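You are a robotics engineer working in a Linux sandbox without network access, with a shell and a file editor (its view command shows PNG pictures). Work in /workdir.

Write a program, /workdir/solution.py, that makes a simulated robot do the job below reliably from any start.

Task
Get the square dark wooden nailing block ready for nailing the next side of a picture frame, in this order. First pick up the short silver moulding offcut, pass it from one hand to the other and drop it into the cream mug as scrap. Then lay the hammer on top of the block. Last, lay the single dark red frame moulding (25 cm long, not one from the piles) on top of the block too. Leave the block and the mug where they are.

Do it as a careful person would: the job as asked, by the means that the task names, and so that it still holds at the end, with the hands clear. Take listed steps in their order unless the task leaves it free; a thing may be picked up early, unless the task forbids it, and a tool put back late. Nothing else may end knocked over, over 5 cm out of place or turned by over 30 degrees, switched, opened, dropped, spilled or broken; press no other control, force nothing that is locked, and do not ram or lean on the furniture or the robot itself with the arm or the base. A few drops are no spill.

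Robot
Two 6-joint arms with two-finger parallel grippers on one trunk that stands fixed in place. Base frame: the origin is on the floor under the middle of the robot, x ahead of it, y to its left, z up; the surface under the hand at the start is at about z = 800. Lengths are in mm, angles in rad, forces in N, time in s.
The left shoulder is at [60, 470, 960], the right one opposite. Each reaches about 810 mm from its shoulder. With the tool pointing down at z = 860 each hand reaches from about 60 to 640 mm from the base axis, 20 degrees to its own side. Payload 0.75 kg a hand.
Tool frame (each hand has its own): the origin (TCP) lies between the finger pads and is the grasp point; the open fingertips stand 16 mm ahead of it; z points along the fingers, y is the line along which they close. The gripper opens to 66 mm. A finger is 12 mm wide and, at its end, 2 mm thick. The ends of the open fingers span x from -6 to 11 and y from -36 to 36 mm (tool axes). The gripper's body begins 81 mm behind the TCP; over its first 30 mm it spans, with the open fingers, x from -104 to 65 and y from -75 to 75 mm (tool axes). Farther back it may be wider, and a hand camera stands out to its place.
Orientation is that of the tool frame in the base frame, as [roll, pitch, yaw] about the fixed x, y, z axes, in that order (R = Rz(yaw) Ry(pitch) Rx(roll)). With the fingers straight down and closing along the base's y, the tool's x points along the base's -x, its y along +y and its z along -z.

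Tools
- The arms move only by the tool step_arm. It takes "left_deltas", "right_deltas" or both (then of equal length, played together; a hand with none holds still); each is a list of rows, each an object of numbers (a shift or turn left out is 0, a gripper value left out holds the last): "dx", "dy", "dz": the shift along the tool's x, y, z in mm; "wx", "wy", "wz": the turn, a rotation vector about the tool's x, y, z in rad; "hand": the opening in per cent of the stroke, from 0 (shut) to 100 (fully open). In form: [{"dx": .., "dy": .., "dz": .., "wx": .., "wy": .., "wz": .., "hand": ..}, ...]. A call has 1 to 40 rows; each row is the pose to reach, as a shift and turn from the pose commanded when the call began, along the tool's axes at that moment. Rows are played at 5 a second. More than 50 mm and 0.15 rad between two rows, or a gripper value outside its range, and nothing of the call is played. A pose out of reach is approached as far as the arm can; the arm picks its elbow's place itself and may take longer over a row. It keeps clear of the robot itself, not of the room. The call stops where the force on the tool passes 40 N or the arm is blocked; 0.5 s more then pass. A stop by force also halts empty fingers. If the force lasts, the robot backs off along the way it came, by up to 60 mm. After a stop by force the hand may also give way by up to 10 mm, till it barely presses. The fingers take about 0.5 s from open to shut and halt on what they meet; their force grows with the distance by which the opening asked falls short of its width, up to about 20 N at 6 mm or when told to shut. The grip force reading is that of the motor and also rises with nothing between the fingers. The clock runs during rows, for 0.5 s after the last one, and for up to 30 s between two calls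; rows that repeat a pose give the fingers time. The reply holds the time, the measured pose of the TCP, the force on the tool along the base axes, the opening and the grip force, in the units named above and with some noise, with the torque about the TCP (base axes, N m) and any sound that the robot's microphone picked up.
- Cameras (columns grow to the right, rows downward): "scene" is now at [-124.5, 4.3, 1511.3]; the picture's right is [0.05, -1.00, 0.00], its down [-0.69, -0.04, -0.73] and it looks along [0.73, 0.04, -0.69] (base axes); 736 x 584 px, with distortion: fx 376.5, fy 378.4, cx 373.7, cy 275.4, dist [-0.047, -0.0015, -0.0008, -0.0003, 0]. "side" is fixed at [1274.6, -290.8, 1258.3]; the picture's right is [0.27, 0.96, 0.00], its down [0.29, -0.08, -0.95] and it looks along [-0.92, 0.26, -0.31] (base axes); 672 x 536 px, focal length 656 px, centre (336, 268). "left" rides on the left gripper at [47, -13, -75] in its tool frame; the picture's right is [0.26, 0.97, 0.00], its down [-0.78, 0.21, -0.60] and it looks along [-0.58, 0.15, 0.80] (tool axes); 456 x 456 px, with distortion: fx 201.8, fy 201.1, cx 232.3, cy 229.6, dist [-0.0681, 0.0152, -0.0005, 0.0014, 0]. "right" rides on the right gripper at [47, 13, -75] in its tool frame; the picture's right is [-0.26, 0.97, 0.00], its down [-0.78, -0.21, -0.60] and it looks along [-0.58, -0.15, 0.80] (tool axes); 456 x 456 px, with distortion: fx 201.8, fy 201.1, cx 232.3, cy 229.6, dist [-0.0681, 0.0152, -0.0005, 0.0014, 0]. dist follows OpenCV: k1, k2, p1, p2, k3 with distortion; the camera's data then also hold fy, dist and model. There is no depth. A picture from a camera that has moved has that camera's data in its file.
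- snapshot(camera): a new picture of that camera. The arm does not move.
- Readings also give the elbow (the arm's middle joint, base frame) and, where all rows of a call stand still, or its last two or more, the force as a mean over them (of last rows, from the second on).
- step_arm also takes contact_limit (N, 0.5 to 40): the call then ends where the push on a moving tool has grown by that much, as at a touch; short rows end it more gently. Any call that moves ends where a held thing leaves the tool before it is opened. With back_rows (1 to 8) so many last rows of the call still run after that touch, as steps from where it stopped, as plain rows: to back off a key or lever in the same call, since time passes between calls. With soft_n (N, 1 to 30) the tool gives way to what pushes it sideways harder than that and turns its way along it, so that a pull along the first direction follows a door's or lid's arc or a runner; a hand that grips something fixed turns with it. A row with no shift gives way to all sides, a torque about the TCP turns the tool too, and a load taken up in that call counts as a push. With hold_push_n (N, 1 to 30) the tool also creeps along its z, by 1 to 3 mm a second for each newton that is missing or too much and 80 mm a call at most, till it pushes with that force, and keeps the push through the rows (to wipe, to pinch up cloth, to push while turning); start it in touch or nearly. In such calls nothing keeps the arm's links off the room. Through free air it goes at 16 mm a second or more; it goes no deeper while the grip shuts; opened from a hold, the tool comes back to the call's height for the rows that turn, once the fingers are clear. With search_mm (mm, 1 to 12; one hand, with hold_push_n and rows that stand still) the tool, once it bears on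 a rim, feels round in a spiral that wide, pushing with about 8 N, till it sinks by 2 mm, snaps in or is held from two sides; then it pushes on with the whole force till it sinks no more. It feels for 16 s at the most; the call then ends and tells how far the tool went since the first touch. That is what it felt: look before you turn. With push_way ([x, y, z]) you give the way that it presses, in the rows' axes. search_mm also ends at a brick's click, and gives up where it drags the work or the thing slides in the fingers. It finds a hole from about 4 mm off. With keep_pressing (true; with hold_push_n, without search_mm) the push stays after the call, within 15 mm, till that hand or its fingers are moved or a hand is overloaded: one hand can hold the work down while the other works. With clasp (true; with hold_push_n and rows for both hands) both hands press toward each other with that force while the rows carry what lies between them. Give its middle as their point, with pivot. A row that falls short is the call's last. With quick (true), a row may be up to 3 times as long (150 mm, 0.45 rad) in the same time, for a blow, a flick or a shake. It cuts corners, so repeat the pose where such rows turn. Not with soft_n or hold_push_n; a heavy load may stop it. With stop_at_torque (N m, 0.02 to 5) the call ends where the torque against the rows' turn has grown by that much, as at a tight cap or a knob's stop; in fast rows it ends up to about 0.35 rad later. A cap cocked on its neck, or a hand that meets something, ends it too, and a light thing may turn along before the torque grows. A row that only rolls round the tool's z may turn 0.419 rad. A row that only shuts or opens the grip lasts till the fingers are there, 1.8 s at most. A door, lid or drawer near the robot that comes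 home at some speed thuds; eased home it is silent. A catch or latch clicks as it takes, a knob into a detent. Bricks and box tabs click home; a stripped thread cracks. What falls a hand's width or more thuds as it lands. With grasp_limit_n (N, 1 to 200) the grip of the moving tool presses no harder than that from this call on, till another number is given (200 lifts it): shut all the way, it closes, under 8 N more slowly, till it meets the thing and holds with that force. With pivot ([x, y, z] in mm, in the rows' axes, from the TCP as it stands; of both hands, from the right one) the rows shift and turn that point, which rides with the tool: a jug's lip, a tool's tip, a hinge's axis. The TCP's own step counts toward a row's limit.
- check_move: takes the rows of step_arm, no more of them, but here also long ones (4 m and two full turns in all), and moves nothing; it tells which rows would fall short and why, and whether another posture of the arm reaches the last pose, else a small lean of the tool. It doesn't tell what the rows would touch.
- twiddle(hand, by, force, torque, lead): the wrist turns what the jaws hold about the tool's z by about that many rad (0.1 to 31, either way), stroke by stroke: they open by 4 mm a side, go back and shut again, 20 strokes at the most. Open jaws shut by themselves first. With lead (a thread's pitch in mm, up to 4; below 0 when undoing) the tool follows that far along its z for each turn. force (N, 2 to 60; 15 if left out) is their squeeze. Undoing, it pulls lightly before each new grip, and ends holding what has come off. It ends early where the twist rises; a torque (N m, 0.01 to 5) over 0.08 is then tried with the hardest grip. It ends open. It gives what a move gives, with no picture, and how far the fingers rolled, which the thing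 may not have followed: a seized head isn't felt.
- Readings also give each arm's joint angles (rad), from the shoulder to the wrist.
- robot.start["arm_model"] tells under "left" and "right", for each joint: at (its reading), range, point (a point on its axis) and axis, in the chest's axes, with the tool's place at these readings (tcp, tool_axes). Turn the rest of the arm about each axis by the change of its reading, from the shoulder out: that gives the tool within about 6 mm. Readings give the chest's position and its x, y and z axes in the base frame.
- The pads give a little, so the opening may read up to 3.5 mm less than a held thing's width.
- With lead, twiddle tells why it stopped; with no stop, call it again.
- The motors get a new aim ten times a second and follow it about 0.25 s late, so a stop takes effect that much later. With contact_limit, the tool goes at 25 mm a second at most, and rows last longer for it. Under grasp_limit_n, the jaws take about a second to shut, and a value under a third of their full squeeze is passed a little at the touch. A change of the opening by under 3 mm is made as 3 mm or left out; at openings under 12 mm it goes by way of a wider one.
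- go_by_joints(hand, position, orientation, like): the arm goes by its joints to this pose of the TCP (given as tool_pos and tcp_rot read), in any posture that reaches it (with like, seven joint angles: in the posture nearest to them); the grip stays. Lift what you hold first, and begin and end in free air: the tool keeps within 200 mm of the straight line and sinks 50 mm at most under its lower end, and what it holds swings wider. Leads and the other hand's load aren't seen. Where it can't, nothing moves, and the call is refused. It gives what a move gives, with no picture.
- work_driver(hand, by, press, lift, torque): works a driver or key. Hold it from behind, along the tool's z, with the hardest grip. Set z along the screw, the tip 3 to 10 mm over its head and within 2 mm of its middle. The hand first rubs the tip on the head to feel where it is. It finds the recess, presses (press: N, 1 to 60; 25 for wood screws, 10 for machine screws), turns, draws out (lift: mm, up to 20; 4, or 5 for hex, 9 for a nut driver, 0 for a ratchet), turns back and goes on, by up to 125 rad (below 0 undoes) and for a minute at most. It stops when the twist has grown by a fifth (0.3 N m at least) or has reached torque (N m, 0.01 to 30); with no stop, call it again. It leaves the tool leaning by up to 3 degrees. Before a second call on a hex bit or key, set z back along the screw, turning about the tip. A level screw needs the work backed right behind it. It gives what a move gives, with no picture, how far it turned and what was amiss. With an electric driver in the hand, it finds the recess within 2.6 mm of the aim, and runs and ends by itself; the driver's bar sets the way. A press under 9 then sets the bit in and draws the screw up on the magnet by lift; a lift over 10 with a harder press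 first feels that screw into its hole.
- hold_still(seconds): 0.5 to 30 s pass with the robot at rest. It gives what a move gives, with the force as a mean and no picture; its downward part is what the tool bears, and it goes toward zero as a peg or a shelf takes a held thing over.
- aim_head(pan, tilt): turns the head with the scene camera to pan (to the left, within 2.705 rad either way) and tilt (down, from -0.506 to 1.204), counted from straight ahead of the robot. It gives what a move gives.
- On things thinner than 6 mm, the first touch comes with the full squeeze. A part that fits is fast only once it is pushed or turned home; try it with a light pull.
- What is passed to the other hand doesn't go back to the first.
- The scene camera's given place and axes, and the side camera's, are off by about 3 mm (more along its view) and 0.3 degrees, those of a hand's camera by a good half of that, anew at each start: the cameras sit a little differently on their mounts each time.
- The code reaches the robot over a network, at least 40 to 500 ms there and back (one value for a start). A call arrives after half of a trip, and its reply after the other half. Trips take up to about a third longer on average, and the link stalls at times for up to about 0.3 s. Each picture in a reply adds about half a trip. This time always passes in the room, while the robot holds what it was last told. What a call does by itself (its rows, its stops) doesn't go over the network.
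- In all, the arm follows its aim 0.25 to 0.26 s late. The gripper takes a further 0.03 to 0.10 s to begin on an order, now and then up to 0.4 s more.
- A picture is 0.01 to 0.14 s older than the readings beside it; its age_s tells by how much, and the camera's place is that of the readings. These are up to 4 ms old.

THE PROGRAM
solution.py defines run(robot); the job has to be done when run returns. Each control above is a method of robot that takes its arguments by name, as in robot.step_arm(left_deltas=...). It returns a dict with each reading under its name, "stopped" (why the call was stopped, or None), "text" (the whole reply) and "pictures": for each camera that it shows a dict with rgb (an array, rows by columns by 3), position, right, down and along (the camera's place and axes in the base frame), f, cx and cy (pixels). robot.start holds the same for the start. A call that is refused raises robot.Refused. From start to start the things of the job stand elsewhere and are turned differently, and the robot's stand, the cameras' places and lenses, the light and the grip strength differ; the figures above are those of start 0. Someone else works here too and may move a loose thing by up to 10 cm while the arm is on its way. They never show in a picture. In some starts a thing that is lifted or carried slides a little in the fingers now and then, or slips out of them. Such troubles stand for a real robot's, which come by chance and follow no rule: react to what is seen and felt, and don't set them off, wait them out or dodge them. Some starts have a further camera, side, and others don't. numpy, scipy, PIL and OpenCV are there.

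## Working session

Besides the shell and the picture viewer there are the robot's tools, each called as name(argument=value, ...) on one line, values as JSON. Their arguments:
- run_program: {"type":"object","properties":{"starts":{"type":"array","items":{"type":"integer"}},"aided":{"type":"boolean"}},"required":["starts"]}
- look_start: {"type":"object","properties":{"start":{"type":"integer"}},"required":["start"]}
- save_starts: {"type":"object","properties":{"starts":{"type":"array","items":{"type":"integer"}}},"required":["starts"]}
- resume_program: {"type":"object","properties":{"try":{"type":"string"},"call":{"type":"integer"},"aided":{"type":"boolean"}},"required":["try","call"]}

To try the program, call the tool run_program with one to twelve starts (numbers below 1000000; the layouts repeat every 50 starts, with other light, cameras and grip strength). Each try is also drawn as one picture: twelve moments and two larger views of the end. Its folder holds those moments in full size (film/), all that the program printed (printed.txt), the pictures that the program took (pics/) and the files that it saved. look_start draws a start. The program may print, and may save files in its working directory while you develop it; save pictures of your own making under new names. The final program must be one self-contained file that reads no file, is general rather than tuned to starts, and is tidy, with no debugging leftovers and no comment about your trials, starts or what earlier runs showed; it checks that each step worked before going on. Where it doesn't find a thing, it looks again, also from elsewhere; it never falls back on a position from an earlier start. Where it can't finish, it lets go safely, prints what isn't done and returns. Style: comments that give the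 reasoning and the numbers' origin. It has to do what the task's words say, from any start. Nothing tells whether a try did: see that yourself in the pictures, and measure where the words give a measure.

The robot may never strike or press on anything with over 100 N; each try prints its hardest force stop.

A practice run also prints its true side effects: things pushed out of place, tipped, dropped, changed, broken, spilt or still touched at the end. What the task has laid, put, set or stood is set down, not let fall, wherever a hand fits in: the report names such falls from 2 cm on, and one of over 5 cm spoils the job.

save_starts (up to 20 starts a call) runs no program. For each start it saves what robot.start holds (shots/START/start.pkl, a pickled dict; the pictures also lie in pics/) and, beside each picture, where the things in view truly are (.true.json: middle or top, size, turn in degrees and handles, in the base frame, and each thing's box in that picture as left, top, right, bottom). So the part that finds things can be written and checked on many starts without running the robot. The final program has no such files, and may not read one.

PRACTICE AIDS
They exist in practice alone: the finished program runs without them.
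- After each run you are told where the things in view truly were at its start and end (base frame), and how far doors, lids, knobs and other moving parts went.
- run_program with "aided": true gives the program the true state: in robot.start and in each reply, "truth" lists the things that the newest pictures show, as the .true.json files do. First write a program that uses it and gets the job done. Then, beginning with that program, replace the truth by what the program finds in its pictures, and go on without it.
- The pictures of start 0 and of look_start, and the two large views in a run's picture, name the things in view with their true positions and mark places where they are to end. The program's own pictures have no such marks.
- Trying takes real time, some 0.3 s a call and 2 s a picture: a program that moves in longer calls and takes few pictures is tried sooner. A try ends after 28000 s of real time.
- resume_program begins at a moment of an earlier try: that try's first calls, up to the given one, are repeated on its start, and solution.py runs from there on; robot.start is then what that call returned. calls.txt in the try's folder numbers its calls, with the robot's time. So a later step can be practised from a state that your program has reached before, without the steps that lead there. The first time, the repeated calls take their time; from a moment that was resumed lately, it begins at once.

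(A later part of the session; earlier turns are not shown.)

```bash
cd /workdir && cat p/a_head.py p/b_things.py p/c_seeing.py
```

```text
"""Gets the nailing block ready: the offcut goes from hand to hand into the mug, then the hammer and
the red moulding are laid on the block.

Things are found by fitting their outlines to the scene picture. The hands truly lie a centimetre or two
from where they are read, so every grip, the hand-over and the drop are corrected with the camera of the hand
that does them, and heights are found by touch. Each step is checked and, if need be, done again from
wherever the thing then lies. Lengths are in mm and angles in rad, in the base frame unless said otherwise.
"""
from collections import namedtuple
from itertools import product

import cv2
import numpy as np
from scipy.optimize import linprog
from scipy.spatial import cKDTree
from scipy.spatial.transform import Rotation


class Setback(Exception):
    """A step went wrong and is worth another try."""


class Lost(Exception):
    """A thing shows in no view."""


# ---------------------------------------------------------------------------------------------- geometry

UP = np.array([0.0, 0.0, 1.0])
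FINGERS_DOWN = np.diag([-1.0, 1.0, -1.0])


class Pose:
    """A frame: its origin p and its axes, the columns of R."""

    def __init__(self, p, R):
        self.p, self.R = np.asarray(p, float), R

    def __matmul__(self, other):
        return Pose(self.p + self.R @ other.p, self.R @ other.R)

    def inv(self):
        return Pose(-self.R.T @ self.p, self.R.T)

    def apply(self, points):
        return np.asarray(points, float) @ self.R.T + self.p

    def shifted(self, by):
        return Pose(self.p + by, self.R)

    def raised(self, height):
        return self.shifted(height * UP)

    def backed(self, distance):
        return self.shifted(-distance * self.R[:, 2])

    def turned(self, R, pivot):
        return Pose(pivot + R @ (self.p - pivot), R @ self.R)

    @property
    def yaw(self):
        return np.arctan2(self.R[1, 0], self.R[0, 0])


def turn(axis, angle):
    return Rotation.from_euler(axis, angle).as_matrix()


def spin(vector):
    return Rotation.from_rotvec(vector).as_matrix()


def flat(point, yaw):
    return Pose(point, turn('z', yaw))


def tool_axes(yaw, pitch=0.0, roll=0.0):
    """Fingers down and closing across the heading yaw; pitch swings their tips toward that heading."""
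    return turn('z', yaw) @ turn('x', roll) @ turn('y', -pitch) @ FINGERS_DOWN


def is_level(pose):
    """Whether one of the frame's axes is upright, within 3 degrees."""
    return np.abs(pose.R[2]).max() > np.cos(0.05)


def heading(yaw):
    return np.array([np.cos(yaw), np.sin(yaw), 0.0])


def wrap(angle):
    return (angle + np.pi) % (2 * np.pi) - np.pi


def unit(v):
    return v / np.maximum(np.linalg.norm(v, axis=-1, keepdims=True), 1e-9)


def excess(value, limit):
    return np.maximum(value - limit, 0)


def steps(limit, step):
    """Evenly spaced values from -limit to limit."""
    return step * np.arange(-(limit // step), limit // step + 1)


def box(xs, ys, zs):
    """All combinations of the coordinates: the corners of a box, or a grid."""
    return np.stack(np.meshgrid(xs, ys, zs), -1).reshape(-1, 3).astype(float)


def ring(radius, z, count=24):
    return np.array([radius * heading(a) + z * UP for a in np.linspace(0, 2 * np.pi, count, endpoint=False)])


# ------------------------------------------------------------------------------------------------ things
# Sizes are those of the things themselves, in their own frames.

TABLE = 800.0
BLOCK_HEIGHT, BLOCK_HALF_WIDTH = 30.0, 100.0
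BLOCK_NEAR, BLOCK_FENCE, BLOCK_FAR = -115.0, 118.0, 133.0    # the top's near edge and its fence, 7 mm high
BLOCK_TOP = TABLE + BLOCK_HEIGHT
TABLE_EDGE, CLUTTER_RIGHT, CLUTTER_LEFT = -300.0, -540.0, 410.0    # the free table's bounds, from the block's middle
MUG_RADIUS, MUG_HEIGHT, MUG_HANDLE = 39.0, 95.0, 38.0
MUG_RIM = TABLE + MUG_HEIGHT


def is_flat_on_table(pose):
    return pose.p[2] < TABLE + 16 and is_level(pose)


# A way to lie still: the roll about the length, the height of the middle, the width that the fingers read.
Rest = namedtuple('Rest', 'roll height width')


class Shape:
    """A thing as convex parts.

    Its colours are weights for log red, green and blue under which it is darker than the table and than the
    block's top. Differences of logarithms do not depend on a camera's brightness or colour cast.
    """

    def __init__(self, name, parts, colour, colour_on_block=None):
        self.name, self.parts = name, parts
        self.colour, self.colour_on_block = np.float32(colour), np.float32(colour_on_block or colour)


class Stick(Shape):
    """A long thing along x that is gripped across, near its balance; spine points stand in for its bulk."""

    def __init__(self, name, parts, colour, colour_on_block, rests, purple=0.0, balance=0.0, bulges=()):
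        super().__init__(name, parts, colour, colour_on_block)
        self.rests, self.balance = rests, np.array([balance, 0, 0])
        self.purple = purple    # its log red and blue less twice its log green, counted from the table's
        self.opening = rests[0].width + 29    # leaves each finger more than the error after a close look
        self.half = max(part[:, 0].max() for part in parts)
        self.spine = np.vstack([box(np.linspace(-1, 1, 17) * (self.half - 5), (-6, 6), (-6, 6)), *bulges])

    def rest(self, pose):
        roll = np.arctan2(pose.R[2, 1], pose.R[2, 2])
        return min(self.rests, key=lambda rest: abs(wrap(rest.roll - roll)))

    def rolled(self, pose, rest):
        """The same place and heading, but lying another way."""
        now = self.rest(pose)
        return Pose(pose.p + (rest.height - now.height) * UP, pose.R @ turn('x', rest.roll - now.roll))


def moulding_parts(length):
    """The body and the lip of a 30 x 18 mm profile; both ends are mitred, so the outer face (-y) is longest."""
    profiles = ([(-15, -9), (-15, 7.5), (-13, 9), (-4, 8.5), (5, 6.5), (9, 5), (9, -9)],
                [(5, -1.5), (5, 6.5), (9, 5), (15, 1.5), (15, -1.5)])
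    return [np.array([(end * (length / 2 - 15 - y), y, z) for y, z in profile for end in (-1, 1)])
            for profile in profiles]


def hammer_parts():
    """The head, with the peen toward +y, and the oval handle."""
    head = np.vstack([box((-110, -89), (-40.5, 15), (-10.5, 10.5)), box((-101, -98), (46.5,), (-10.5, 10.5))])
    ovals = [np.c_[np.full(12, x), ring(1, 0, 12)[:, :2] * radii]
             for x, radii in ((-117, (8, 6.5)), (113, (12, 10)), (117, (9, 7)))]
    return [head, np.vstack(ovals)]


FACE_UP, ON_EDGE, FACE_DOWN = Rest(0.0, 9.0, 29.0), Rest(np.pi / 2, 15.0, 17.0), Rest(np.pi, 9.0, 29.0)
# Silver is less red and bluer than wood, the red moulding is dark in green, and the hammer's handle is darker
# than the table but only less red than the block. The hammer balances just behind its head.
OFFCUT = Stick('silver offcut', moulding_parts(100), (1, 0, -0.7), None, [FACE_UP, ON_EDGE, FACE_DOWN])
HELD_OFFCUT = Shape(OFFCUT.name, OFFCUT.parts, (0.8, 0, -0.2))    # held up, its sides mirror the table's hue
MOULDING = Stick('red moulding', moulding_parts(251), (-0.3, 0.8, 0), None, [FACE_UP, ON_EDGE, FACE_DOWN], 0.35)
HAMMER = Stick('hammer', hammer_parts(), (0, 0, 0.6), (3, -3, 0), [Rest(0.0, 10.5, 17.0), Rest(np.pi, 10.5, 17.0)],
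               -0.1, balance=-75.0, bulges=[box((-106, -93), (-38, -20, 20, 42), (0,))])
STICKS = MOULDING, HAMMER, OFFCUT    # the plainest first
# The mug is found by its shaded mouth within the bright rim; the block's origin is the middle of its top.
MUG = Shape('mug', [ring(35.5, 0)], (0, 0, 1))
BLOCK = Shape('block', [box((BLOCK_NEAR, BLOCK_FAR), (-BLOCK_HALF_WIDTH, BLOCK_HALF_WIDTH), (-BLOCK_HEIGHT, 0)),
                        box((BLOCK_FENCE, BLOCK_FAR), (-BLOCK_HALF_WIDTH, BLOCK_HALF_WIDTH), (0, 7))], (0, 0, 0.6))

# A finger in sections: z, least and greatest x, and y outward from its pad, in the tool's frame, as measured in the
# hands' pictures. The second outline is generous and includes the knuckle, to mask a hand's fingers in its own camera.
FINGER = [[(16, -1.5, 8, 0.5, 2.5), (-36, -15, 21, 5, 25.5)], [(-36, -15, 21, 5, 25.5), (-81, -19, 15, 5.5, 29)]]
FINGER_MASK = [[(18, -3, 10, -1, 3), (-45, -15, 19, -1, 29), (-100, -18, 21, -2, 60)],
               [(-32, -14, 19, 14, 60), (-50, -14, 27, 12, 62), (-100, -14, 30, 12, 62)]]


def finger_parts(opening, outlines):
    return [np.vstack([box((x0, x1), side * (opening / 2 + np.array([y0, y1])), (z,))
                       for z, x0, x1, y0, y1 in sections])
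            for sections in outlines for side in (-1, 1)]


def hand_shape(opening):
    """The black fingers and the rail that they run on."""
    return Shape('hand', finger_parts(opening, FINGER) + [box((-30, 30), (-80, 80), (-81, -131))], (0.3, 0.3, 0.3))


# ------------------------------------------------------------------------------------------------ seeing

def silhouette(part, eye):
    """The corners, edges and outward normals of a convex part's outline as seen from eye."""
    rays = unit(part - eye)
    widest = np.unravel_index(np.argmin(rays @ rays.T), (len(rays), len(rays)))
    ahead = unit(rays[widest[0]] + rays[widest[1]])
    across = np.linalg.svd(ahead[None])[2][1:]
    drawn = 1000 * rays @ across.T / np.maximum(rays @ ahead, 0.01)[:, None]
    corners = part[cv2.convexHull(drawn.astype(np.float32), returnPoints=False).ravel()]
    edges = np.roll(corners, -1, 0) - corners
    normals = unit(np.cross(edges, corners - eye))
    return corners, edges, normals * np.sign(np.sum(normals * (corners - part.mean(axis=0))))


def outline(parts, eye, count):
    """Points and normals on the joint outline of the parts, evenly spread as seen from eye."""
    hulls = [silhouette(part, eye) for part in parts]
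    corners, edges, normals = (np.vstack(column) for column in zip(*hulls))
    ends = np.cumsum(np.linalg.norm(unit(corners + edges - eye) - unit(corners - eye), axis=1))
    places = np.interp((np.arange(count) + 0.5) / count * ends[-1], np.r_[0, ends], np.arange(len(ends) + 1))
    index, share = places.astype(int), places % 1
    near, far = (np.linalg.norm(points - eye, axis=1)[index] for points in (corners, corners + edges))
    share = share * near / (share * near + (1 - share) * far)    # undoes the foreshortening along an edge
    points, normals = corners[index] + share[:, None] * edges[index], normals[index]
    covered = np.any([((points + normals - eye) @ hull[2].T < 0).all(axis=1) for hull in hulls], axis=0)
    return points[~covered], normals[~covered]


def sample(image, pixels):
    return cv2.remap(image, pixels.astype(np.float32), None, cv2.INTER_LINEAR, borderValue=np.nan)


def soften(contrast):
    """Levels contrasts off, so that a whole faint outline beats a few stark edges."""
    return contrast / (np.abs(contrast) + 0.1)


# quality: the share of the outline in view that shows as an edge; seen: the share in view; score ranks fits.
Fit = namedtuple('Fit', 'pose quality seen score')


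class View:
    """A picture with its camera, and masks for what is hidden, what is the block's top and what may be a stick."""

    def __init__(self, picture):
        u, _, vt = np.linalg.svd(np.array([picture['right'], picture['down'], picture['along']], float).T)
        self.pose = Pose(picture['position'], u @ vt)
        self.focal = (picture['f'], picture.get('fy', picture['f']))
        self.centre = (picture['cx'], picture['cy'])
        self.dist = [float(k) for k in picture.get('dist', np.zeros(5))]
        self.log = np.log(cv2.GaussianBlur(picture['rgb'].astype(np.float32), (0, 0), 0.7) + 10)    # +10 tames grain
        self.hidden = np.pad(np.zeros(np.subtract(self.log.shape[:2], 4), bool), 2, constant_values=True)
        self.on_block = np.zeros_like(self.hidden)
        self.likely = self.new_on_block = None

    def pixels(self, points):
        """Projects points given in the camera's frame, with OpenCV's distortion."""
        depth = np.maximum(points[..., 2], 1.0)
        x, y = points[..., 0] / depth, points[..., 1] / depth
        r2 = np.minimum(x * x + y * y, 4.0)    # the polynomial holds only within the picture
        k1, k2, p1, p2, k3 = self.dist
        radial = 1 + r2 * (k1 + r2 * (k2 + r2 * k3)) + 2 * (p1 * y + p2 * x)
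        return np.stack([(x * radial + p2 * r2) * self.focal[0] + self.centre[0],
                         (y * radial + p1 * r2) * self.focal[1] + self.centre[1]], -1)

    def project(self, points):
        return self.pixels((points - self.pose.p) @ self.pose.R)

    def colours(self, points):
        return sample(self.log, self.project(points)[None])[0]

    def colours_on_table(self, points):
        """The colours at those of the points that are neither hidden nor seen against the block."""
        x, y = np.clip(self.project(points).round().astype(int), 0, np.subtract(self.hidden.shape[::-1], 1)).T
        return self.log[y, x][~(self.hidden[y, x] | self.on_block[y, x])]

    def pixel_size(self, point):
        return np.linalg.norm(point - self.pose.p) / self.focal[0]

    def mask(self, parts, pose):
        mask = np.zeros(self.hidden.shape, np.uint8)
        for part in parts:
            corners, edges, _ = silhouette(pose.apply(part), self.pose.p)
            points = corners[:, None] + np.linspace(0, 1, 12, endpoint=False)[:, None] * edges[:, None]
            cv2.fillPoly(mask, [np.clip(self.project(points.reshape(-1, 3)), -4000, 4000).round().astype(np.int32)], 1)
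        return mask > 0

    def hide(self, parts, pose):
        self.hidden |= self.mask(parts, pose)

    def hide_balls(self, centres, radii):
        rows, columns = np.indices(self.hidden.shape)
        for centre, (x, y), radius in zip(centres, self.project(centres), radii):
            self.hidden |= np.hypot(columns - x, rows - y) < radius / self.pixel_size(centre)

    def mark_block(self, block, seam=7.0):
        """Tells the block's top from the table, and hides its sides and fence, whose edges would mislead."""
        inner, outer = BLOCK_HALF_WIDTH - seam, BLOCK_HALF_WIDTH + seam
        self.on_block = self.mask([box((BLOCK_NEAR + seam, BLOCK_FENCE - seam), (-inner, inner), (0,))], block)
        whole = box((BLOCK_NEAR - seam, BLOCK_FAR + seam), (-outer, outer), (-BLOCK_HEIGHT, 7))
        self.hidden |= self.mask([whole], block) & ~self.on_block

    def mark_block_roughly(self, block):
        """The same for a hand's camera, which is too far off its reading to hide the block's sides."""
        self.on_block = self.mask(BLOCK.parts, block)
        self.hidden |= cv2.morphologyEx(np.uint8(self.on_block), cv2.MORPH_GRADIENT, np.ones((3, 3))) > 0

    def compare(self, first, places):
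        """A stick can only be where it lay in the first picture or where the picture has changed since.

        The head comes back to its aim only within a few pixels, so the first picture is shifted into line, and a
        shade counts as new only if no neighbouring pixel had it.
        """
        size, around = self.hidden.shape[::-1], np.ones((5, 5))
        window = cv2.createHanningWindow(size, cv2.CV_32F)
        (x, y), _ = cv2.phaseCorrelate(first.log.mean(axis=2), self.log.mean(axis=2), window)
        before = cv2.warpAffine(first.log, np.float32([[1, 0, x], [0, 1, y]]), size)
        change = np.maximum(self.log - cv2.dilate(before, around), cv2.erode(before, around) - self.log)
        likely = (change.max(axis=2) > 0.08) & ~self.hidden
        for stick in STICKS:
            likely |= self.mask(stick.parts, places[stick])
        self.likely = cv2.dilate(likely.astype(np.float32), np.ones((7, 7)))

    def compare_block(self, first, was, block):
        """Notes how the block's top differs from when it was bare, which takes away its grain and chips."""
        corners = box((BLOCK_NEAR, BLOCK_FAR), (-BLOCK_HALF_WIDTH, BLOCK_HALF_WIDTH), (0,))
        warp = cv2.getPerspectiveTransform(np.float32(first.project(was.apply(corners))),
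                                           np.float32(self.project(block.apply(corners))))
        self.new_on_block = self.log - cv2.warpPerspective(first.log, warp, self.hidden.shape[::-1])

    def is_likely(self, points):
        if self.likely is None:
            return np.ones(len(points), bool)
        return sample(self.likely, self.project(points)[None])[0] > 0

    def shades(self, shape, blur=0.01):
        """The picture weighted so that the shape is dark; NaN where hidden."""
        on_table, on_block = self.log @ shape.colour, self.log @ shape.colour_on_block
        if shape is HAMMER and self.new_on_block is not None:
            # In glaring light the handle has the block's hue, so any change counts; but only a little, as its
            # shadow is a change too.
            on_block = self.new_on_block @ shape.colour_on_block - 0.35 * np.linalg.norm(self.new_on_block, axis=2)
        on_table, on_block = (cv2.GaussianBlur(shade, (0, 0), blur) for shade in (on_table, on_block))
        return np.where(self.hidden, np.nan, np.where(self.on_block, on_block, on_table)).astype(np.float32)

    def outline(self, shape, pose, count):
        return outline(shape.parts, pose.inv().apply(self.pose.p), count)

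    def search(self, shape, poses, shifts, reach, keep=6):
        """Tries each pose at each shift, comparing the shades at reach inside and outside the outline.

        Returns the best few that differ from each other.
        """
        image = self.shades(shape, 0.4 * reach / self.pixel_size(poses[0].p))
        moves = (shifts @ self.pose.R).astype(np.float32)[:, None]
        found = []
        for pose in poses:
            points, normals = self.outline(shape, pose, 56)
            pairs = (self.pose.inv() @ pose).apply(np.vstack([points - reach * normals, points + reach * normals]))
            inside, outside = np.hsplit(sample(image, self.pixels(moves + pairs.astype(np.float32))), 2)
            scores = np.nan_to_num(soften(outside - inside), nan=0.25).mean(axis=1)    # hidden: neither for nor against
            for _ in range(3):
                best = np.argmax(scores)
                found.append((scores[best], pose.shifted(shifts[best])))
                scores[np.linalg.norm(shifts - shifts[best], axis=1) < 25] = -1
        kept = []
        for _, pose in sorted(found, key=lambda item: -item[0]):
            if all(np.linalg.norm(pose.p - other.p) > 15 or np.trace(pose.R.T @ other.R) < 2.9 for other in kept):
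                kept.append(pose)
                if len(kept) == keep:
                    break
        return kept

    def refine(self, shape, start, spread, reach, anchor=(0, 0, 0)):
        """Draws the outline to the nearest edges within reach, by robust least squares.

        spread is how far the pose may plausibly be off: three shifts, and three turns about the anchor.
        """
        image, pivot, spread = self.shades(shape), start.apply(anchor), np.array(spread, float)
        pixel = self.pixel_size(pivot)

        def posed(change):
            return start.turned(spin(change[3:] * spread[3:]), pivot).shifted(change[:3] * spread[:3])

        def edges(pose, offsets):
            points, normals = self.outline(shape, pose, 200)
            at = self.project(pose.apply(points))
            tangents = np.cross(normals, unit(points - pose.inv().apply(self.pose.p)))
            outward = unit((self.project(pose.apply(points + 0.5 * tangents)) - at)[:, ::-1] * (1, -1))
            outward *= np.sign(np.sum(outward * (self.project(pose.apply(points + 0.5 * normals)) - at), 1))[:, None]
            lines, step = at[:, None] + offsets[:, None] * outward[:, None], 1.3 * outward[:, None]
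            return points, at, outward, sample(image, lines + step) - sample(image, lines - step)

        change = np.zeros(6)
        for span in np.maximum(reach / pixel * np.array([1, 1, 0.7, 0.5, 0.3, 0.2]), 2.0):
            offsets = steps(span, 0.33)
            points, at, outward, contrast = edges(posed(change), offsets)
            strength = soften(np.nan_to_num(contrast) / 2) * (1 - 0.3 * (offsets / span) ** 2)
            gaps = offsets[strength.argmax(axis=1)]
            trust = np.maximum(strength.max(axis=1), 0) * ~np.isnan(contrast[:, len(offsets) // 2])
            slopes = np.array([np.sum((self.project(posed(change + nudge).apply(points)) - at) * outward, 1) / 0.02
                               for nudge in 0.02 * np.eye(6)]).T
            step = np.zeros(6)
            for _ in range(6):
                weights = 0.3 * trust / (1 + ((gaps - slopes @ step) / (0.3 * span)) ** 2)
                step = np.linalg.solve(slopes.T * weights @ slopes + np.eye(6), slopes.T @ (weights * gaps) - change)
            change += step
        contrast = edges(posed(change), np.array([-1, 0, 1]) * max(0.7, 0.6 / pixel))[3].max(axis=1)
        seen, contrast = np.mean(~np.isnan(contrast)), contrast[~np.isnan(contrast)]
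        if len(contrast) < 12:
            return Fit(start, 0.0, 0.0, 0.0)
        quality = np.clip(contrast / 0.12, -1, 1).mean()    # a step of 12 % is well above grain and wood figure
        score = seen * (quality + 0.3 * soften(contrast).mean()) + 0.6 * (1 - seen) - 0.002 * change @ change
        return Fit(posed(change), quality, seen, score)


def best_of(fits):
    return max(fits, key=lambda fit: fit.score)
```

```bash
cd /workdir && cat p/d_bench.py p/e_arms.py
```

```text
# ------------------------------------------------------------------------------------------------- bench

WORK_AREA = ((480, 0), (310, 580))    # the middle and half size of what the hands reach of the table
ON_A_SURFACE = (6, 6, 1, 0.01, 0.01, 0.1)    # a lying thing can only be off in x, y and yaw


def is_cream(view, mug):
    """Any dark spot fits the mouth's outline, but the mug's rim is as bright as the table and its mouth of one hue."""
    rim, mouth = (np.median(view.colours(mug.apply(ring(radius, 0))), axis=0) for radius in (MUG_RADIUS - 1.5, 25))
    bright = rim[2] > np.percentile(view.log[..., 2], 70) - 0.2
    return bright and (mouth - rim).min() > -1.1 and np.ptp(mouth - rim) < 0.4


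def strangeness(view, stick, pose):
    """How far the hues inside and around an outline are from the stick's and the bare table's.

    Light and shadow hardly change a hue and keep it under 0.5; drawer fronts, piles and the table's edge do not.
    """
    points, normals = view.outline(stick, pose, 100)
    inside, around = (view.colours_on_table(pose.apply(points + step * normals)) for step in (-5, 12))
    table = view.colours_on_table(box(WORK_AREA[0][0] + steps(250, 25), steps(400, 25), (TABLE,)))
    if min(len(inside), len(around), len(table)) < 10:
        return 0.0
    inside, around = inside - np.median(table, axis=0), around - np.median(table, axis=0)
    return (np.abs(inside @ (1, -2, 1) - stick.purple).mean() + np.ptp(around, axis=1).mean()
            + 0.4 * np.mean(around.mean(axis=1) < -0.6))


class Bench:
    """Where the things were last known to be."""

    def __init__(self):
        self.where = {}
        self.carried = set()
        self.tried = []    # each grip tried so far, with the stick and the place where it lay
        self.missed = []    # each stick and place where a hand has looked for it in vain
        self.landmark = None    # the block's first place, from which the table's bounds count

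    def depth_on_block(self, points):
        """How far inside the edges of the block's top each point is; negative outside."""
        x, y, _ = np.moveaxis(self.where[BLOCK].inv().apply(points), -1, 0)
        return np.minimum(np.minimum(x - BLOCK_NEAR, BLOCK_FAR - x), BLOCK_HALF_WIDTH - np.abs(y))

    def come_to_rest(self, stick, point, yaw, rest):
        """The stick's pose with its weight as low as table and block allow; it may lean on the block's edge."""
        level = Pose([*point[:2], TABLE + rest.height], turn('z', yaw) @ turn('x', rest.roll))
        spine, balance = level.apply(stick.spine), level.apply(stick.balance)
        lifted = self.depth_on_block(spine) > 4
        if not lifted.any():
            return level
        levers = np.c_[np.ones(len(spine)), spine[:, :2] - balance[:2]]
        bounds = [(0, None), (-0.6, 0.6), (-0.6, 0.6)]    # steeper than that, it would slide off
        rise, *slopes = linprog([1, 0, 0], -levers, -BLOCK_HEIGHT * lifted, bounds=bounds).x
        return level.turned(spin(np.arctan([slopes[1], -slopes[0], 0])), balance).raised(rise)

    def lies_on_block(self, stick):
        """Whether it lies level on the top itself, its middle and its weight a finger's width inside the edges."""
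        pose = self.where[stick]
        depth = self.depth_on_block(pose.apply([np.zeros(3), stick.balance])).min()
        return is_level(pose) and depth > 15 and self.overlap(stick, pose) < 0.3

    def gap_to_block(self, points):
        local = self.where[BLOCK].inv().apply(points)
        return np.min([np.linalg.norm(local - np.clip(local, part.min(axis=0), part.max(axis=0)), axis=1)
                       for part in BLOCK.parts], axis=0)

    def gap_to_mug(self, points):
        """The offcut may stand above the rim, and the handle is allowed for on all sides."""
        across = np.linalg.norm(points[:, :2] - self.where[MUG].p[:2], axis=1)
        return np.min([np.hypot(excess(across, radius), excess(points[:, 2], top)) for radius, top in
                       ((MUG_RADIUS + 4, MUG_RIM + 15), (MUG_RADIUS + MUG_HANDLE, MUG_RIM - 12))], axis=0)

    def gap_to_others(self, points, stick):
        spines = [self.where[other].apply(other.spine) for other in STICKS
                  if other in self.where and other is not stick]
        return cKDTree(np.vstack(spines)).query(points)[0] - 9 if spines else np.full(points.shape[:-1], np.inf)

    def candidates(self, view, shape, region):
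        fits = (self.fit_stick if isinstance(shape, Stick) else self.fit_upright)(view, shape, *region)
        return [fit for fit in fits if fit.seen > 0.4 and fit.quality > self.least_quality(view, shape, fit.pose)
                and not self.is_ruled_out(shape, fit.pose)]

    def accept(self, shape, fits):
        """Notes the best of the fits as the shape's place; returns whether there is one."""
        if fits:
            self.where[shape] = best_of(fits).pose
            if shape is BLOCK and self.landmark is None:
                self.landmark = self.where[BLOCK].p
        return bool(fits)

    def locate(self, view, shape):
        return self.accept(shape, self.candidates(view, shape, WORK_AREA))

    def is_ruled_out(self, shape, pose):
        """One close look may fail in poor light; after three, the outline there is something else's."""
        return sum(thing is shape and np.linalg.norm(place - pose.p) < 15 for thing, place in self.missed) >= 3

    def least_quality(self, view, shape, pose):
        """On the table a whole outline shows. Against the block's grain and chips part of it is lost, so less is
        asked there, and less again if a change in the picture backs the fit.
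        """
        if not isinstance(shape, Stick):
            return 0.75
        if self.depth_on_block(pose.apply(shape.spine)).max() < 0:
            return 0.82
        return 0.7 if view.likely is None else 0.5

    def mask(self, view, shape):
        if shape is BLOCK:
            view.mark_block(self.where[BLOCK])
        elif shape is MUG:
            view.hide([np.vstack([ring(MUG_RADIUS + 3, 0), ring(MUG_RADIUS + 3, -MUG_HEIGHT)])], self.where[MUG])
        else:
            view.hide(shape.parts, self.where[shape])

    def fit_upright(self, view, shape, middle, span):
        if shape in self.where:    # others move a thing by 10 cm at most
            middle, span = self.where[shape].p, (130, 130)
        if shape is BLOCK:    # it stands with its fence toward the back
            poses, cell = [flat([*middle[:2], BLOCK_TOP], yaw) for yaw in steps(0.5, 0.1)], 8
        else:
            poses, cell = [flat([*middle[:2], MUG_RIM], 0)], 3
        shifts = box(steps(span[0], cell), steps(span[1], cell), (0,))
        fits = [view.refine(shape, pose, ON_A_SURFACE, 8)
                for part in np.array_split(shifts, 6) for pose in view.search(shape, poses, part, cell, keep=3)]
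        return [fit for fit in fits if shape is BLOCK or is_cream(view, fit.pose)]

    def locate_across_mug(self, view):
        """Notes the offcut's place if it has come to lie across the mug's rim; returns whether it has."""
        shifts, mug = box(steps(24, 3), steps(24, 3), (0,)), self.where[MUG].p
        poses = [Pose(mug + rest.height * UP, turn('z', yaw) @ turn('x', rest.roll))
                 for rest in OFFCUT.rests for yaw in steps(np.pi, 0.15)]
        fit = best_of(view.refine(OFFCUT, pose, ON_A_SURFACE, 5) for pose in view.search(OFFCUT, poses, shifts, 3))
        across = fit.seen > 0.6 and fit.quality > 0.78    # rim and handle alone can mimic over half an outline
        if across:
            self.where[OFFCUT] = fit.pose
        return across

    def fit_stick(self, view, stick, middle, span):
        # The steps in yaw and place keep the stick's ends within the search's reach.
        yaws = np.linspace(0, 2 * np.pi, int(stick.half / 2), endpoint=False)
        middle, shifts = np.r_[middle[:2], TABLE + 10], box(steps(span[0], 6), steps(span[1], 6), (0,))
        on_table = (middle + shifts - self.landmark)[:, 0] > TABLE_EDGE + 5    # the edge itself looks like a stick
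        shifts = shifts[on_table & view.is_likely(middle + shifts)]
        if not len(shifts):
            return []
        fits = []
        poses = [flat(middle, yaw) for yaw in yaws]
        starts = view.search(stick, poses, shifts, 5.5, keep=24)    # any long edge on the table fills several places
        if stick in self.where:    # a faint outline near its last place must not be crowded out by stark ones
            near = shifts[np.linalg.norm((middle + shifts - self.where[stick].p)[:, :2], axis=1) < 110]
            starts += view.search(stick, poses, near, 5.5, keep=4) if len(near) else []
        for found in starts:
            ends = found.apply([(-stick.half, 0, 0), (stick.half, 0, 0)])
            for rest in stick.rests:
                fit = view.refine(stick, self.rest_in_line(view.pose.p, stick, ends, rest), ON_A_SURFACE, 8)
                pose = self.come_to_rest(stick, fit.pose.p, fit.pose.yaw, rest)
                strange = strangeness(view, stick, pose)
                if strange < 0.6 if view.likely is None else view.is_likely(pose.apply(stick.spine)).mean() > 0.75:
                    doubt = self.doubt(stick, pose) + 1.5 * excess(strange, 0.3)
                    fits.append(fit._replace(pose=pose, score=fit.score - doubt))
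        return fits

    def doubt(self, stick, pose):
        """Unless a picture clearly says so, a stick has not rolled over, swung round, gone far or climbed the block,
        and it does not lie where another one does.
        """
        last = self.where.get(stick, flat(pose.p, pose.yaw))
        rolled, swung = stick.rest(pose) is not stick.rest(last), np.cos(pose.yaw - last.yaw) < 0
        far, climbed = np.linalg.norm(pose.p - last.p) > 200, pose.p[2] > TABLE + 20 and stick not in self.carried
        return 0.04 * rolled + 0.06 * swung + 0.1 * far + 0.3 * climbed + 0.4 * self.overlap(stick, pose)

    def overlap(self, stick, pose):
        """The share of the stick that is within a shadow's width of another one."""
        return np.mean(self.gap_to_others(pose.apply(stick.spine), stick) < 12)

    def rest_in_line(self, eye, stick, ends, rest):
        """A picture gives only the rays to a stick's ends; the heights come from what it would rest on there."""
        for _ in range(3):
            along = ends[1] - ends[0]
            pose = self.come_to_rest(stick, ends.mean(axis=0), np.arctan2(along[1], along[0]), rest)
            heights = pose.apply([(-stick.half, 0, 0), (stick.half, 0, 0)])[:, 2]
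            ends = eye + (ends - eye) * ((heights - eye[2]) / (ends[:, 2] - eye[2]))[:, None]
        return pose


# -------------------------------------------------------------------------------------------------- arms

UPPER_ARM, FOREARM, WRIST_TO_TCP = 305.8, 300.0, 200.0    # between the joints of the arm model
MAX_STRETCH = 590.0    # shoulder to wrist, a little short of a straight elbow
STROKE, FINGERTIP, PAD_X = 66.0, 16.0, 3.0    # the pads' middle lies 3 mm along the tool's x


class Arm:
    def __init__(self, rig, side):
        self.rig, self.side = rig, side
        start = rig.robot.start
        self.shoulder = np.add(start['chest position'], start['arm_model'][side]['point'][1])
        self.outward = np.sign(self.shoulder[1])
        self.park = Pose([330, 470 * self.outward, 1080], tool_axes(0))    # clear of the scene camera's view
        self.load, self.held, self.load_width = None, None, None    # the thing, its pose in the tool, its width
        self.origin = None    # the tool's pose over the free table that the load came from

    @property
    def pose(self):
        reading = self.rig.reading
        return Pose(reading[self.side + '_tool_pos'], turn('xyz', reading[self.side + '_tcp_rot']))

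    @property
    def width(self):
        return self.rig.reading[self.side + '_gripper_width']

    @property
    def push(self):
        """The upward force on the tool, friction included."""
        return self.rig.reading[self.side + '_wrist_force'][2]

    def wrist(self, pose):
        return pose.backed(WRIST_TO_TCP).p

    def stretch(self, pose):
        return np.linalg.norm(self.wrist(pose) - self.shoulder)

    def bearing(self, point):
        x, y, _ = point - self.shoulder
        return np.arctan2(y, x)

    def azimuth(self, pose):
        return self.bearing(self.wrist(pose))

    def elbow(self, pose):
        stretch = self.stretch(pose)
        cosine = (UPPER_ARM ** 2 + stretch ** 2 - FOREARM ** 2) / (2 * UPPER_ARM * stretch)
        rise = np.arcsin((self.wrist(pose) - self.shoulder)[2] / stretch) + np.arccos(np.clip(cosine, -1, 1))
        return self.shoulder + UPPER_ARM * (np.cos(rise) * heading(self.azimuth(pose)) + np.sin(rise) * UP)

    def wrist_bend(self, pose):
        return np.arccos(np.clip(unit(self.wrist(pose) - self.elbow(pose)) @ pose.R[:, 2], -1, 1))

    def balls(self, pose, opening):
        """Centres and radii of balls that fill the camera, the gripper's body, the fingers and the forearm."""
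        balls = [(47, 0, -75, 24), (-80, 0, -103, 28), (0, 0, -165, 35)] + [(0, y, -118, 30) for y in steps(78, 39)]
        for z, beyond_pad, radius in ((11, 1, 5), (-4, 4, 7), (-22, 8, 11), (-45, 14, 17), (-72, 20, 22)):
            balls += [(PAD_X, side * (opening / 2 + beyond_pad), z, radius) for side in (-1, 1)]
        balls = np.array(balls)
        forearm = np.linspace(self.wrist(pose), self.elbow(pose), 7)
        return np.vstack([pose.apply(balls[:, :3]), forearm]), np.r_[balls[:, 3], np.full(7, 36)]

    def check_reach(self, pose):
        if self.stretch(pose) > UPPER_ARM + FOREARM:
            raise Setback(f'the {self.side} hand does not reach that far')

    def within_reach(self, pose):
        x, y, z = self.wrist(pose) - self.shoulder
        return pose.shifted(-excess(np.hypot(x, y), np.sqrt(MAX_STRETCH ** 2 - z ** 2)) * heading(self.azimuth(pose)))

    def lean_and_yaw(self, pose):
        """The tool's lean from straight down and its yaw, counted so that no path crosses the last joint's stop."""
        lean = unit(np.cross(-UP, pose.R[:, 2])) * np.arccos(np.clip(-pose.R[2, 2], -1, 1))
        yaw, azimuth = Pose(pose.p, spin(-lean) @ pose.R @ FINGERS_DOWN).yaw, self.azimuth(pose)
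        return np.r_[lean, azimuth + wrap(yaw - azimuth)]

    def path(self, start, goal, count):
        """Poses on the straight way, eased in and out."""
        first, last = self.lean_and_yaw(start), self.lean_and_yaw(goal)
        poses = []
        for share in (1 - np.cos(np.pi * np.arange(1, count + 1) / count)) / 2:
            angles = first + share * (last - first)
            poses.append(Pose(start.p + share * (goal.p - start.p), spin(angles[:3]) @ tool_axes(angles[3])))
        return [self.within_reach(pose) for pose in poses]

    def rows_needed(self, goal, step):
        """Easing makes the fastest row 1.6 times the mean, which keeps it under 50 mm and 0.15 rad."""
        swing = np.linalg.norm(self.lean_and_yaw(goal) - self.lean_and_yaw(self.pose))
        return int(np.ceil(max(np.linalg.norm(goal.p - self.pose.p) / step, swing / 0.075, 1)))

    def move(self, goal, step=25.0, opening=None):
        self.rig.move({self: goal}, step, opening)

    def settle(self, goal):
        """Friction leaves the tool short of its aim; asking for what is still missing takes that up."""
        for _ in range(3):
            off = self.within_reach(goal).inv() @ self.pose
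            if np.linalg.norm(off.p) < 2.5 and Rotation.from_matrix(off.R).magnitude() < 0.02:
                return
            self.move(goal)

    def sink(self, goal, step=12.0):
        """Lowers the tool in steps until it bears on something or reaches goal; returns whether it bears.

        A nearly straight arm magnifies the joints' friction into a large force along itself, which would trip a
        contact limit. Upward the lever is long and friction stays under 10 N, so a touch is told by that push alone.
        """
        for _ in range(30):
            left = self.pose.p[2] - goal.p[2]
            if self.push > 11:
                # Fingertips that press on wood jam as they open or shut. The arm gives way at 2 N a mm or less,
                # so this takes the push off without lifting them.
                self.move(self.pose.raised(self.push / 2))
                return True
            if left < 3:
                break
            give = min(self.stretch(self.pose) / 500, 1)    # a folded arm is stiffer
            self.move(goal.raised(left - min(give * step, give * (17 - self.push), left + 4)), 12)
        return False

    def fingers(self, opening):
        """A stop by force halts the fingers on their way; the order is then given again."""
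        for _ in range(3):
            self.rig.call('step_arm', **{self.side + '_deltas': [{'hand': per_cent(opening)}] * 2})
            if not self.rig.reading['stopped']:
                return
        raise Setback(self.rig.reading['stopped'])

    def grips(self, width):
        """Whether the fingers squeeze something that wide; the pads give by up to 3.5 mm."""
        return abs(self.width - width) < 5 and self.rig.reading[self.side + '_gripper_force'] > 8

    def take_load(self, stick, held):
        self.load, self.held, self.load_width, self.origin = stick, held, self.width, self.pose

    def release(self, gap=18.0):
        self.load = None
        self.fingers(self.width + gap)


def per_cent(opening):
    return float(np.clip(100 * opening / STROKE, 0, 100))


def row(shift, opening):
    values = np.r_[shift.p, Rotation.from_matrix(shift.R).as_rotvec()]
    numbers = dict(zip(('dx', 'dy', 'dz', 'wx', 'wy', 'wz'), map(float, values)))
    return numbers if opening is None else {**numbers, 'hand': per_cent(opening)}


class Rig:
    """The robot with its latest readings."""

    def __init__(self, robot, bench):
        self.robot, self.bench, self.reading = robot, bench, robot.start
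        self.arms = Arm(self, 'left'), Arm(self, 'right')

    def call(self, name, **arguments):
        """Makes a call, then checks that the hands still hold what they held."""
        try:
            self.reading = getattr(self.robot, name)(**arguments)
        except self.robot.Refused as refusal:
            raise Setback(f'refused: {refusal}')
        for arm in self.arms:
            stick = arm.load
            if stick and abs(arm.width - arm.load_width) > 7:
                self.bench.where[stick] = arm.pose @ arm.held
                arm.load_width = arm.width
                if arm.width < 8:
                    arm.load = None
                raise Setback(f'the {stick.name} slipped in the {arm.side} hand')

    def view(self, camera):
        view = View(self.robot.snapshot(camera=camera)['pictures'][camera])
        for arm in self.arms:
            if camera == arm.side:
                view.hide(finger_parts(arm.width, FINGER_MASK), arm.pose)
            elif camera == 'scene':    # the balls are grown by the error of the readings
                centres, radii = arm.balls(arm.pose, arm.width)
                view.hide_balls(centres, radii + 15)
        return view

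    def move(self, goals, step=25.0, opening=None):
        """Moves the arms to their goals at step mm a row.

        Near full stretch friction alone can hold an arm back or read as the 40 N that stop a call; there the move
        is taken up again.
        """
        for _ in range(4):
            trouble = self.play(goals, step, opening)
            if not trouble:
                return
            if max(arm.stretch(arm.pose) for arm in goals) < 560:
                break
        raise Setback(trouble)

    def play(self, goals, step, opening):
        """Plays the straight ways to the goals; returns what went wrong, if anything.

        Rows count from the measured pose but are added to the commanded one, so what makes up for sag is kept.
        """
        count = max(arm.rows_needed(goal, step) for arm, goal in goals.items())
        paths = {arm: [arm.pose] + arm.path(arm.pose, goal, count) for arm, goal in goals.items()}
        for first in range(0, count, 36):
            deltas = {}
            for arm, path in paths.items():
                here, *ahead = path[first:first + 37]
                rows = [row(here.inv() @ pose, 0 if arm.load else opening) for pose in ahead]
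                deltas[arm.side + '_deltas'] = rows + rows[-1:]
            self.call('step_arm', **deltas)
            if self.reading['stopped']:
                return self.reading['stopped']
            if 'would meet' in self.reading['text']:
                return 'an arm would meet the robot'
        if any(np.linalg.norm(arm.pose.p - path[-1].p) > 55 for arm, path in paths.items()):
            return 'an arm fell short'
```

```bash
cd /workdir && cat p/f_plan.py
```

```text
# ---------------------------------------------------------------------------------------------- planning
# Choices are ranked by a cost in which 10 is about a mild lean of the tool and 100 is likely trouble.

PITCHES = np.radians(np.arange(0, 41, 5))    # beyond 40 degrees the hand's camera comes down on the thing
CARRY = 50.0    # above the block's top: a hanging hammer head clears it, and what slips has not far to fall


class Grip(namedtuple('Grip', 'along way pitch roll')):
    """Where on a stick's length the pads close, which way the hand heads along it (1 or -1), and how it leans."""

    def tool(self, stick, pose):
        """The tool's pose at the stick, with the lowest corner of the open fingers level with its underside."""
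        rest, x = stick.rest(pose), self.way * pose.R[:, 0]
        y = unit(np.cross(UP, x))
        lean = tool_axes(0, self.pitch, self.roll)
        corners = box((PAD_X - 5, PAD_X + 5), np.array([-0.5, 0.5]) * stick.opening, (FINGERTIP,)) @ lean.T
        pads = lean @ (PAD_X, 0, FINGERTIP - 9)
        frame = Pose(pose.apply([self.along, 0, 0]), np.c_[x, y, np.cross(x, y)])
        return frame @ Pose([-pads[0], -pads[1], -rest.height - corners[:, 2].min()], lean)

    def above(self, stick, place):
        """Where the way down onto place begins.

        A pinch is a weak hinge. Where the hammer's head is behind the fingers it can sag until it hangs, and would
        jam if lowered straight; coming down at a slant from the head's side lays it flat again.
        """
        slant = 45.0 if stick is HAMMER and self.way > 0 else 0.0
        return self.tool(stick, place).shifted(CARRY * UP - slant * place.R[:, 0])

    def cost(self):
        pitch, roll = np.degrees([self.pitch, self.roll])
        return 0.25 * pitch + 0.5 * abs(roll) + 0.06 * roll ** 2


def cheapest(plans):
    return min(plans, key=lambda plan: plan.cost)


def stretch_cost(stretch):
    return 5 * excess(stretch, MAX_STRETCH - 4) + 0.2 * excess(stretch, 560)


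def posture_cost(arm, tool):
    """Keeps off a straight elbow, a straight wrist and the stops of the last two joints (2.2 and 3.05 rad)."""
    twist, bend = abs(arm.lean_and_yaw(tool)[3] - arm.azimuth(tool)), arm.wrist_bend(tool)
    return (stretch_cost(arm.stretch(tool)) + 2 * twist + 60 * excess(twist, 2.0)
            + 150 * excess(0.35, bend) + 300 * excess(bend, 2.0))


def tool_cost(bench, arm, stick, tool, opening):
    """Posture and nearness to other things. It is judged 10 mm up, as the fingertips are meant to touch down."""
    centres, radii = arm.balls(tool.raised(10), opening)
    gaps = (bench.gap_to_mug(centres), 25), (bench.gap_to_block(centres), 8), (bench.gap_to_others(centres, stick), 12)
    return posture_cost(arm, tool.raised(20)) + sum(3 * excess(wanted, (gap - radii).min()) for gap, wanted in gaps)


Pick = namedtuple('Pick', 'cost arm grip')


def pick_options(bench, arm, stick, pitches=PITCHES, behind=0.0, shift=0.0):
    """For each way round and pitch, the pick with the best roll; behind sets the pads back, shift moves the stick."""
    pose = bench.where[stick].shifted(shift)
    rolls = np.radians(steps(24 if stick is HAMMER else 16, 4))    # only the handle is round enough for more
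    failed = [grip for thing, place, grip in bench.tried if thing is stick and np.linalg.norm(place - pose.p) < 10]
    for way, pitch in product((1, -1), pitches):
        # The more the fingers lean, the farther from the hammer's head they must close.
        along = stick.balance[0] - way * behind + (1 + 15 * pitch) * (stick is HAMMER)
        grips = [Grip(along, way, pitch, roll) for roll in rolls]
        cost, grip = min((grip.cost() + tool_cost(bench, arm, stick, grip.tool(stick, pose), stick.opening), grip)
                         for grip in grips)
        # What has left the stick lying where it was would likely do so again.
        yield Pick(cost + sum(12 for old in failed if old.way == way and abs(old.pitch - pitch) < 0.1), arm, grip)


def places_on_block(bench, stick, rest):
    """Poses for the stick on the block's top, best first, with their costs.

    Both things are about as long as the top, so they lie side by side: the hammer in the right half, where the
    right hand reaches, and the moulding in the left. Any other place is a last resort, if that half is not free.
    """
    if stick is HAMMER:
        usual = box(steps(70, 5), np.arange(-65, 0, 5), np.arange(0, 360, 5))
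    else:
        usual = box(np.arange(-50, -15, 5), np.arange(35, 75, 5), np.r_[steps(15, 5), 180 + steps(15, 5)])
    options = np.vstack([usual, box(steps(70, 10), steps(70, 10), np.arange(0, 360, 15))])
    middles, yaws = options[:, :2], np.radians(options[:, 2:])
    spine = stick.spine @ turn('x', rest.roll).T
    x = middles[:, :1] + np.cos(yaws) * spine[:, 0] - np.sin(yaws) * spine[:, 1]
    y = middles[:, 1:] + np.sin(yaws) * spine[:, 0] + np.cos(yaws) * spine[:, 1]
    inside = np.minimum(x - BLOCK_NEAR, BLOCK_HALF_WIDTH - np.abs(y))
    middle_inside = np.minimum(middles[:, 0] - BLOCK_NEAR, BLOCK_HALF_WIDTH - np.abs(middles[:, 1]))
    cost = 0.3 * excess(6, inside.min(axis=1)) + 0.6 * excess(55, middle_inside)
    cost[len(usual):] += 60
    if stick is HAMMER:    # the head lies wholly on the top; only the handle's end may bear on the fence
        head = spine[:, 0] < stick.balance[0]
        cost += 3 * excess(6, inside[:, head].min(axis=1)) + 3 * excess(x[:, head].max(axis=1), BLOCK_FENCE - 22)
        cost += 15 * (x.max(axis=1) > BLOCK_FENCE - 17) + 2 * excess(y.max(axis=1), 10)
    else:
        cost += 2 * excess(x.max(axis=1), BLOCK_FENCE - 30)
    block = bench.where[BLOCK]
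    gap = bench.gap_to_others(block.apply(np.stack([x, y, 0 * x + 10], -1)), stick).min(axis=1)
    cost += 1.5 * excess(35, gap) + 10 * excess(15, gap)
    best = np.argsort(cost)[:1500]
    places = [block @ Pose([*middles[i], rest.height], turn('z', yaws[i, 0]) @ turn('x', rest.roll)) for i in best]
    return places, cost[best]


Transfer = namedtuple('Transfer', 'cost arm grip release place')


def plan_transfer(bench, arms, stick):
    """Chooses arm, grip and place together, since near full reach one lean has to serve both ends."""
    rest = stick.rest(bench.where[stick])
    places, place_costs = places_on_block(bench, stick, rest)
    origins, axes = np.array([place.p for place in places]), np.array([place.R for place in places])
    plans = []
    for arm in arms:
        for pick_cost, _, grip in pick_options(bench, arm, stick):
            # A roll that only the pick needs can be given up: the thing then rocks level as it is set down.
            for roll in {grip.roll, grip.roll / 2, 0.0}:
                release = grip._replace(roll=roll)
                tool = places[0].inv() @ release.tool(stick, places[0]).raised(20)
                stretches = np.linalg.norm(origins + axes @ arm.wrist(tool) - arm.shoulder, axis=1)
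                for i in np.argsort(place_costs + stretch_cost(stretches))[:5]:
                    cost = tool_cost(bench, arm, stick, release.tool(stick, places[i]), rest.width + 18)
                    centres, radii = arm.balls(release.above(stick, places[i]), rest.width)
                    cost += 3 * excess(20, (bench.gap_to_mug(centres) - radii).min())
                    cost += pick_cost + place_costs[i] + 40 * abs(grip.roll - roll)
                    plans.append(Transfer(cost, arm, grip, release, places[i]))
    return cheapest(plans)


Hold = namedtuple('Hold', 'tool opening press')    # press: how far the tool is aimed below what it touches


def hold_for_pull(bench, arm, stick, grip):
    """How to take hold of a stick that has to be drawn over the table first; None if the grip will do as it is."""
    pose = bench.where[stick]
    if not is_flat_on_table(pose):
        return None
    tool = grip._replace(roll=np.clip(grip.roll, -0.2, 0.2)).tool(stick, pose)    # leaning more, a hand holds badly
    centres, radii = arm.balls(tool, stick.opening)
    clear_of_mug = (bench.gap_to_mug(centres) > radii - 5).all()    # its model is generous by that much
    if arm.stretch(tool) < MAX_STRETCH and clear_of_mug:
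        # Hard by the block no finger fits in beside it, so the shut fingertips bear on its top. The 8 mm to spare
        # are for the hand's unknown lean and for its trailing its command.
        cramped = (bench.gap_to_block(centres) < radii + 8).any()
        return Hold(tool.raised(2 * stick.rest(pose).height), 0, 4) if cramped else None
    # Far out or hard by the mug, it is gripped wherever that can be done, or else hooked with shut fingers. A hook
    # needs room beside the stick, and far from its balance it would only turn it.
    holds = [(30 * abs(roll) + 0.05 * abs(along), Grip(along, way, PITCHES[-1], roll).tool(stick, pose), stick.opening)
             for along, way, roll in product(steps(stick.half - 35, 20), (1, -1), np.radians(steps(24, 8)))
             if stick is not HAMMER or along > stick.balance[0]]
    spine, balance = pose.apply(stick.spine), pose.apply(stick.balance)
    hook = tool_axes(arm.bearing(balance), PITCHES[-1])
    tips = (spine + 32 * heading(arm.bearing(balance))) * (1, 1, 0) + (TABLE + 5) * UP
    holds += [(20 + 0.5 * np.linalg.norm(tip - balance), Pose(tip, hook).backed(FINGERTIP), 0)
              for tip in tips[cKDTree(spine).query(tips)[0] > 20]]
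    _, tool, opening = min(holds, key=lambda hold: hold[0] + tool_cost(bench, arm, stick, *hold[1:]))
    return Hold(tool, opening, 0)


def plan_drag(bench, arm, stick, hold):
    """A short shift that takes the stick past the other things to where it is easily picked, even at full lean."""
    spine, balance = bench.where[stick].apply(stick.spine), bench.where[stick].apply(stick.balance)

    def cost(drag):
        swept = np.vstack([spine + share * drag for share in (0.33, 0.67, 1)])
        x, y, _ = (spine + drag - bench.landmark).T
        gaps = (bench.gap_to_mug(swept), bench.gap_to_block(swept), bench.gap_to_others(swept, stick),
                x.mean() - TABLE_EDGE - 55, y - CLUTTER_RIGHT, CLUTTER_LEFT - y)    # from the edge, a hand's width
        hand = max(tool_cost(bench, arm, stick, hold.tool.shifted(share * drag), hold.opening) for share in (0.5, 1))
        pick = cheapest(pick_options(bench, arm, stick, PITCHES[-1:], shift=drag)).cost
        far = excess(np.linalg.norm((balance + drag - arm.shoulder)[:2]), 540)
        return (hand + 0.5 * pick + 0.3 * far + 0.02 * np.linalg.norm(drag)
                + sum(2 * excess(30, gap.min()) for gap in gaps))

    # Shut fingers can only draw it toward the shoulder; gripped, it can also go sideways.
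    return min((-length * heading(arm.bearing(balance) + swerve)
                for swerve, length in product(steps(1.3 if hold.opening else 0.6, 0.3), (70, 100, 130, 160))), key=cost)
```

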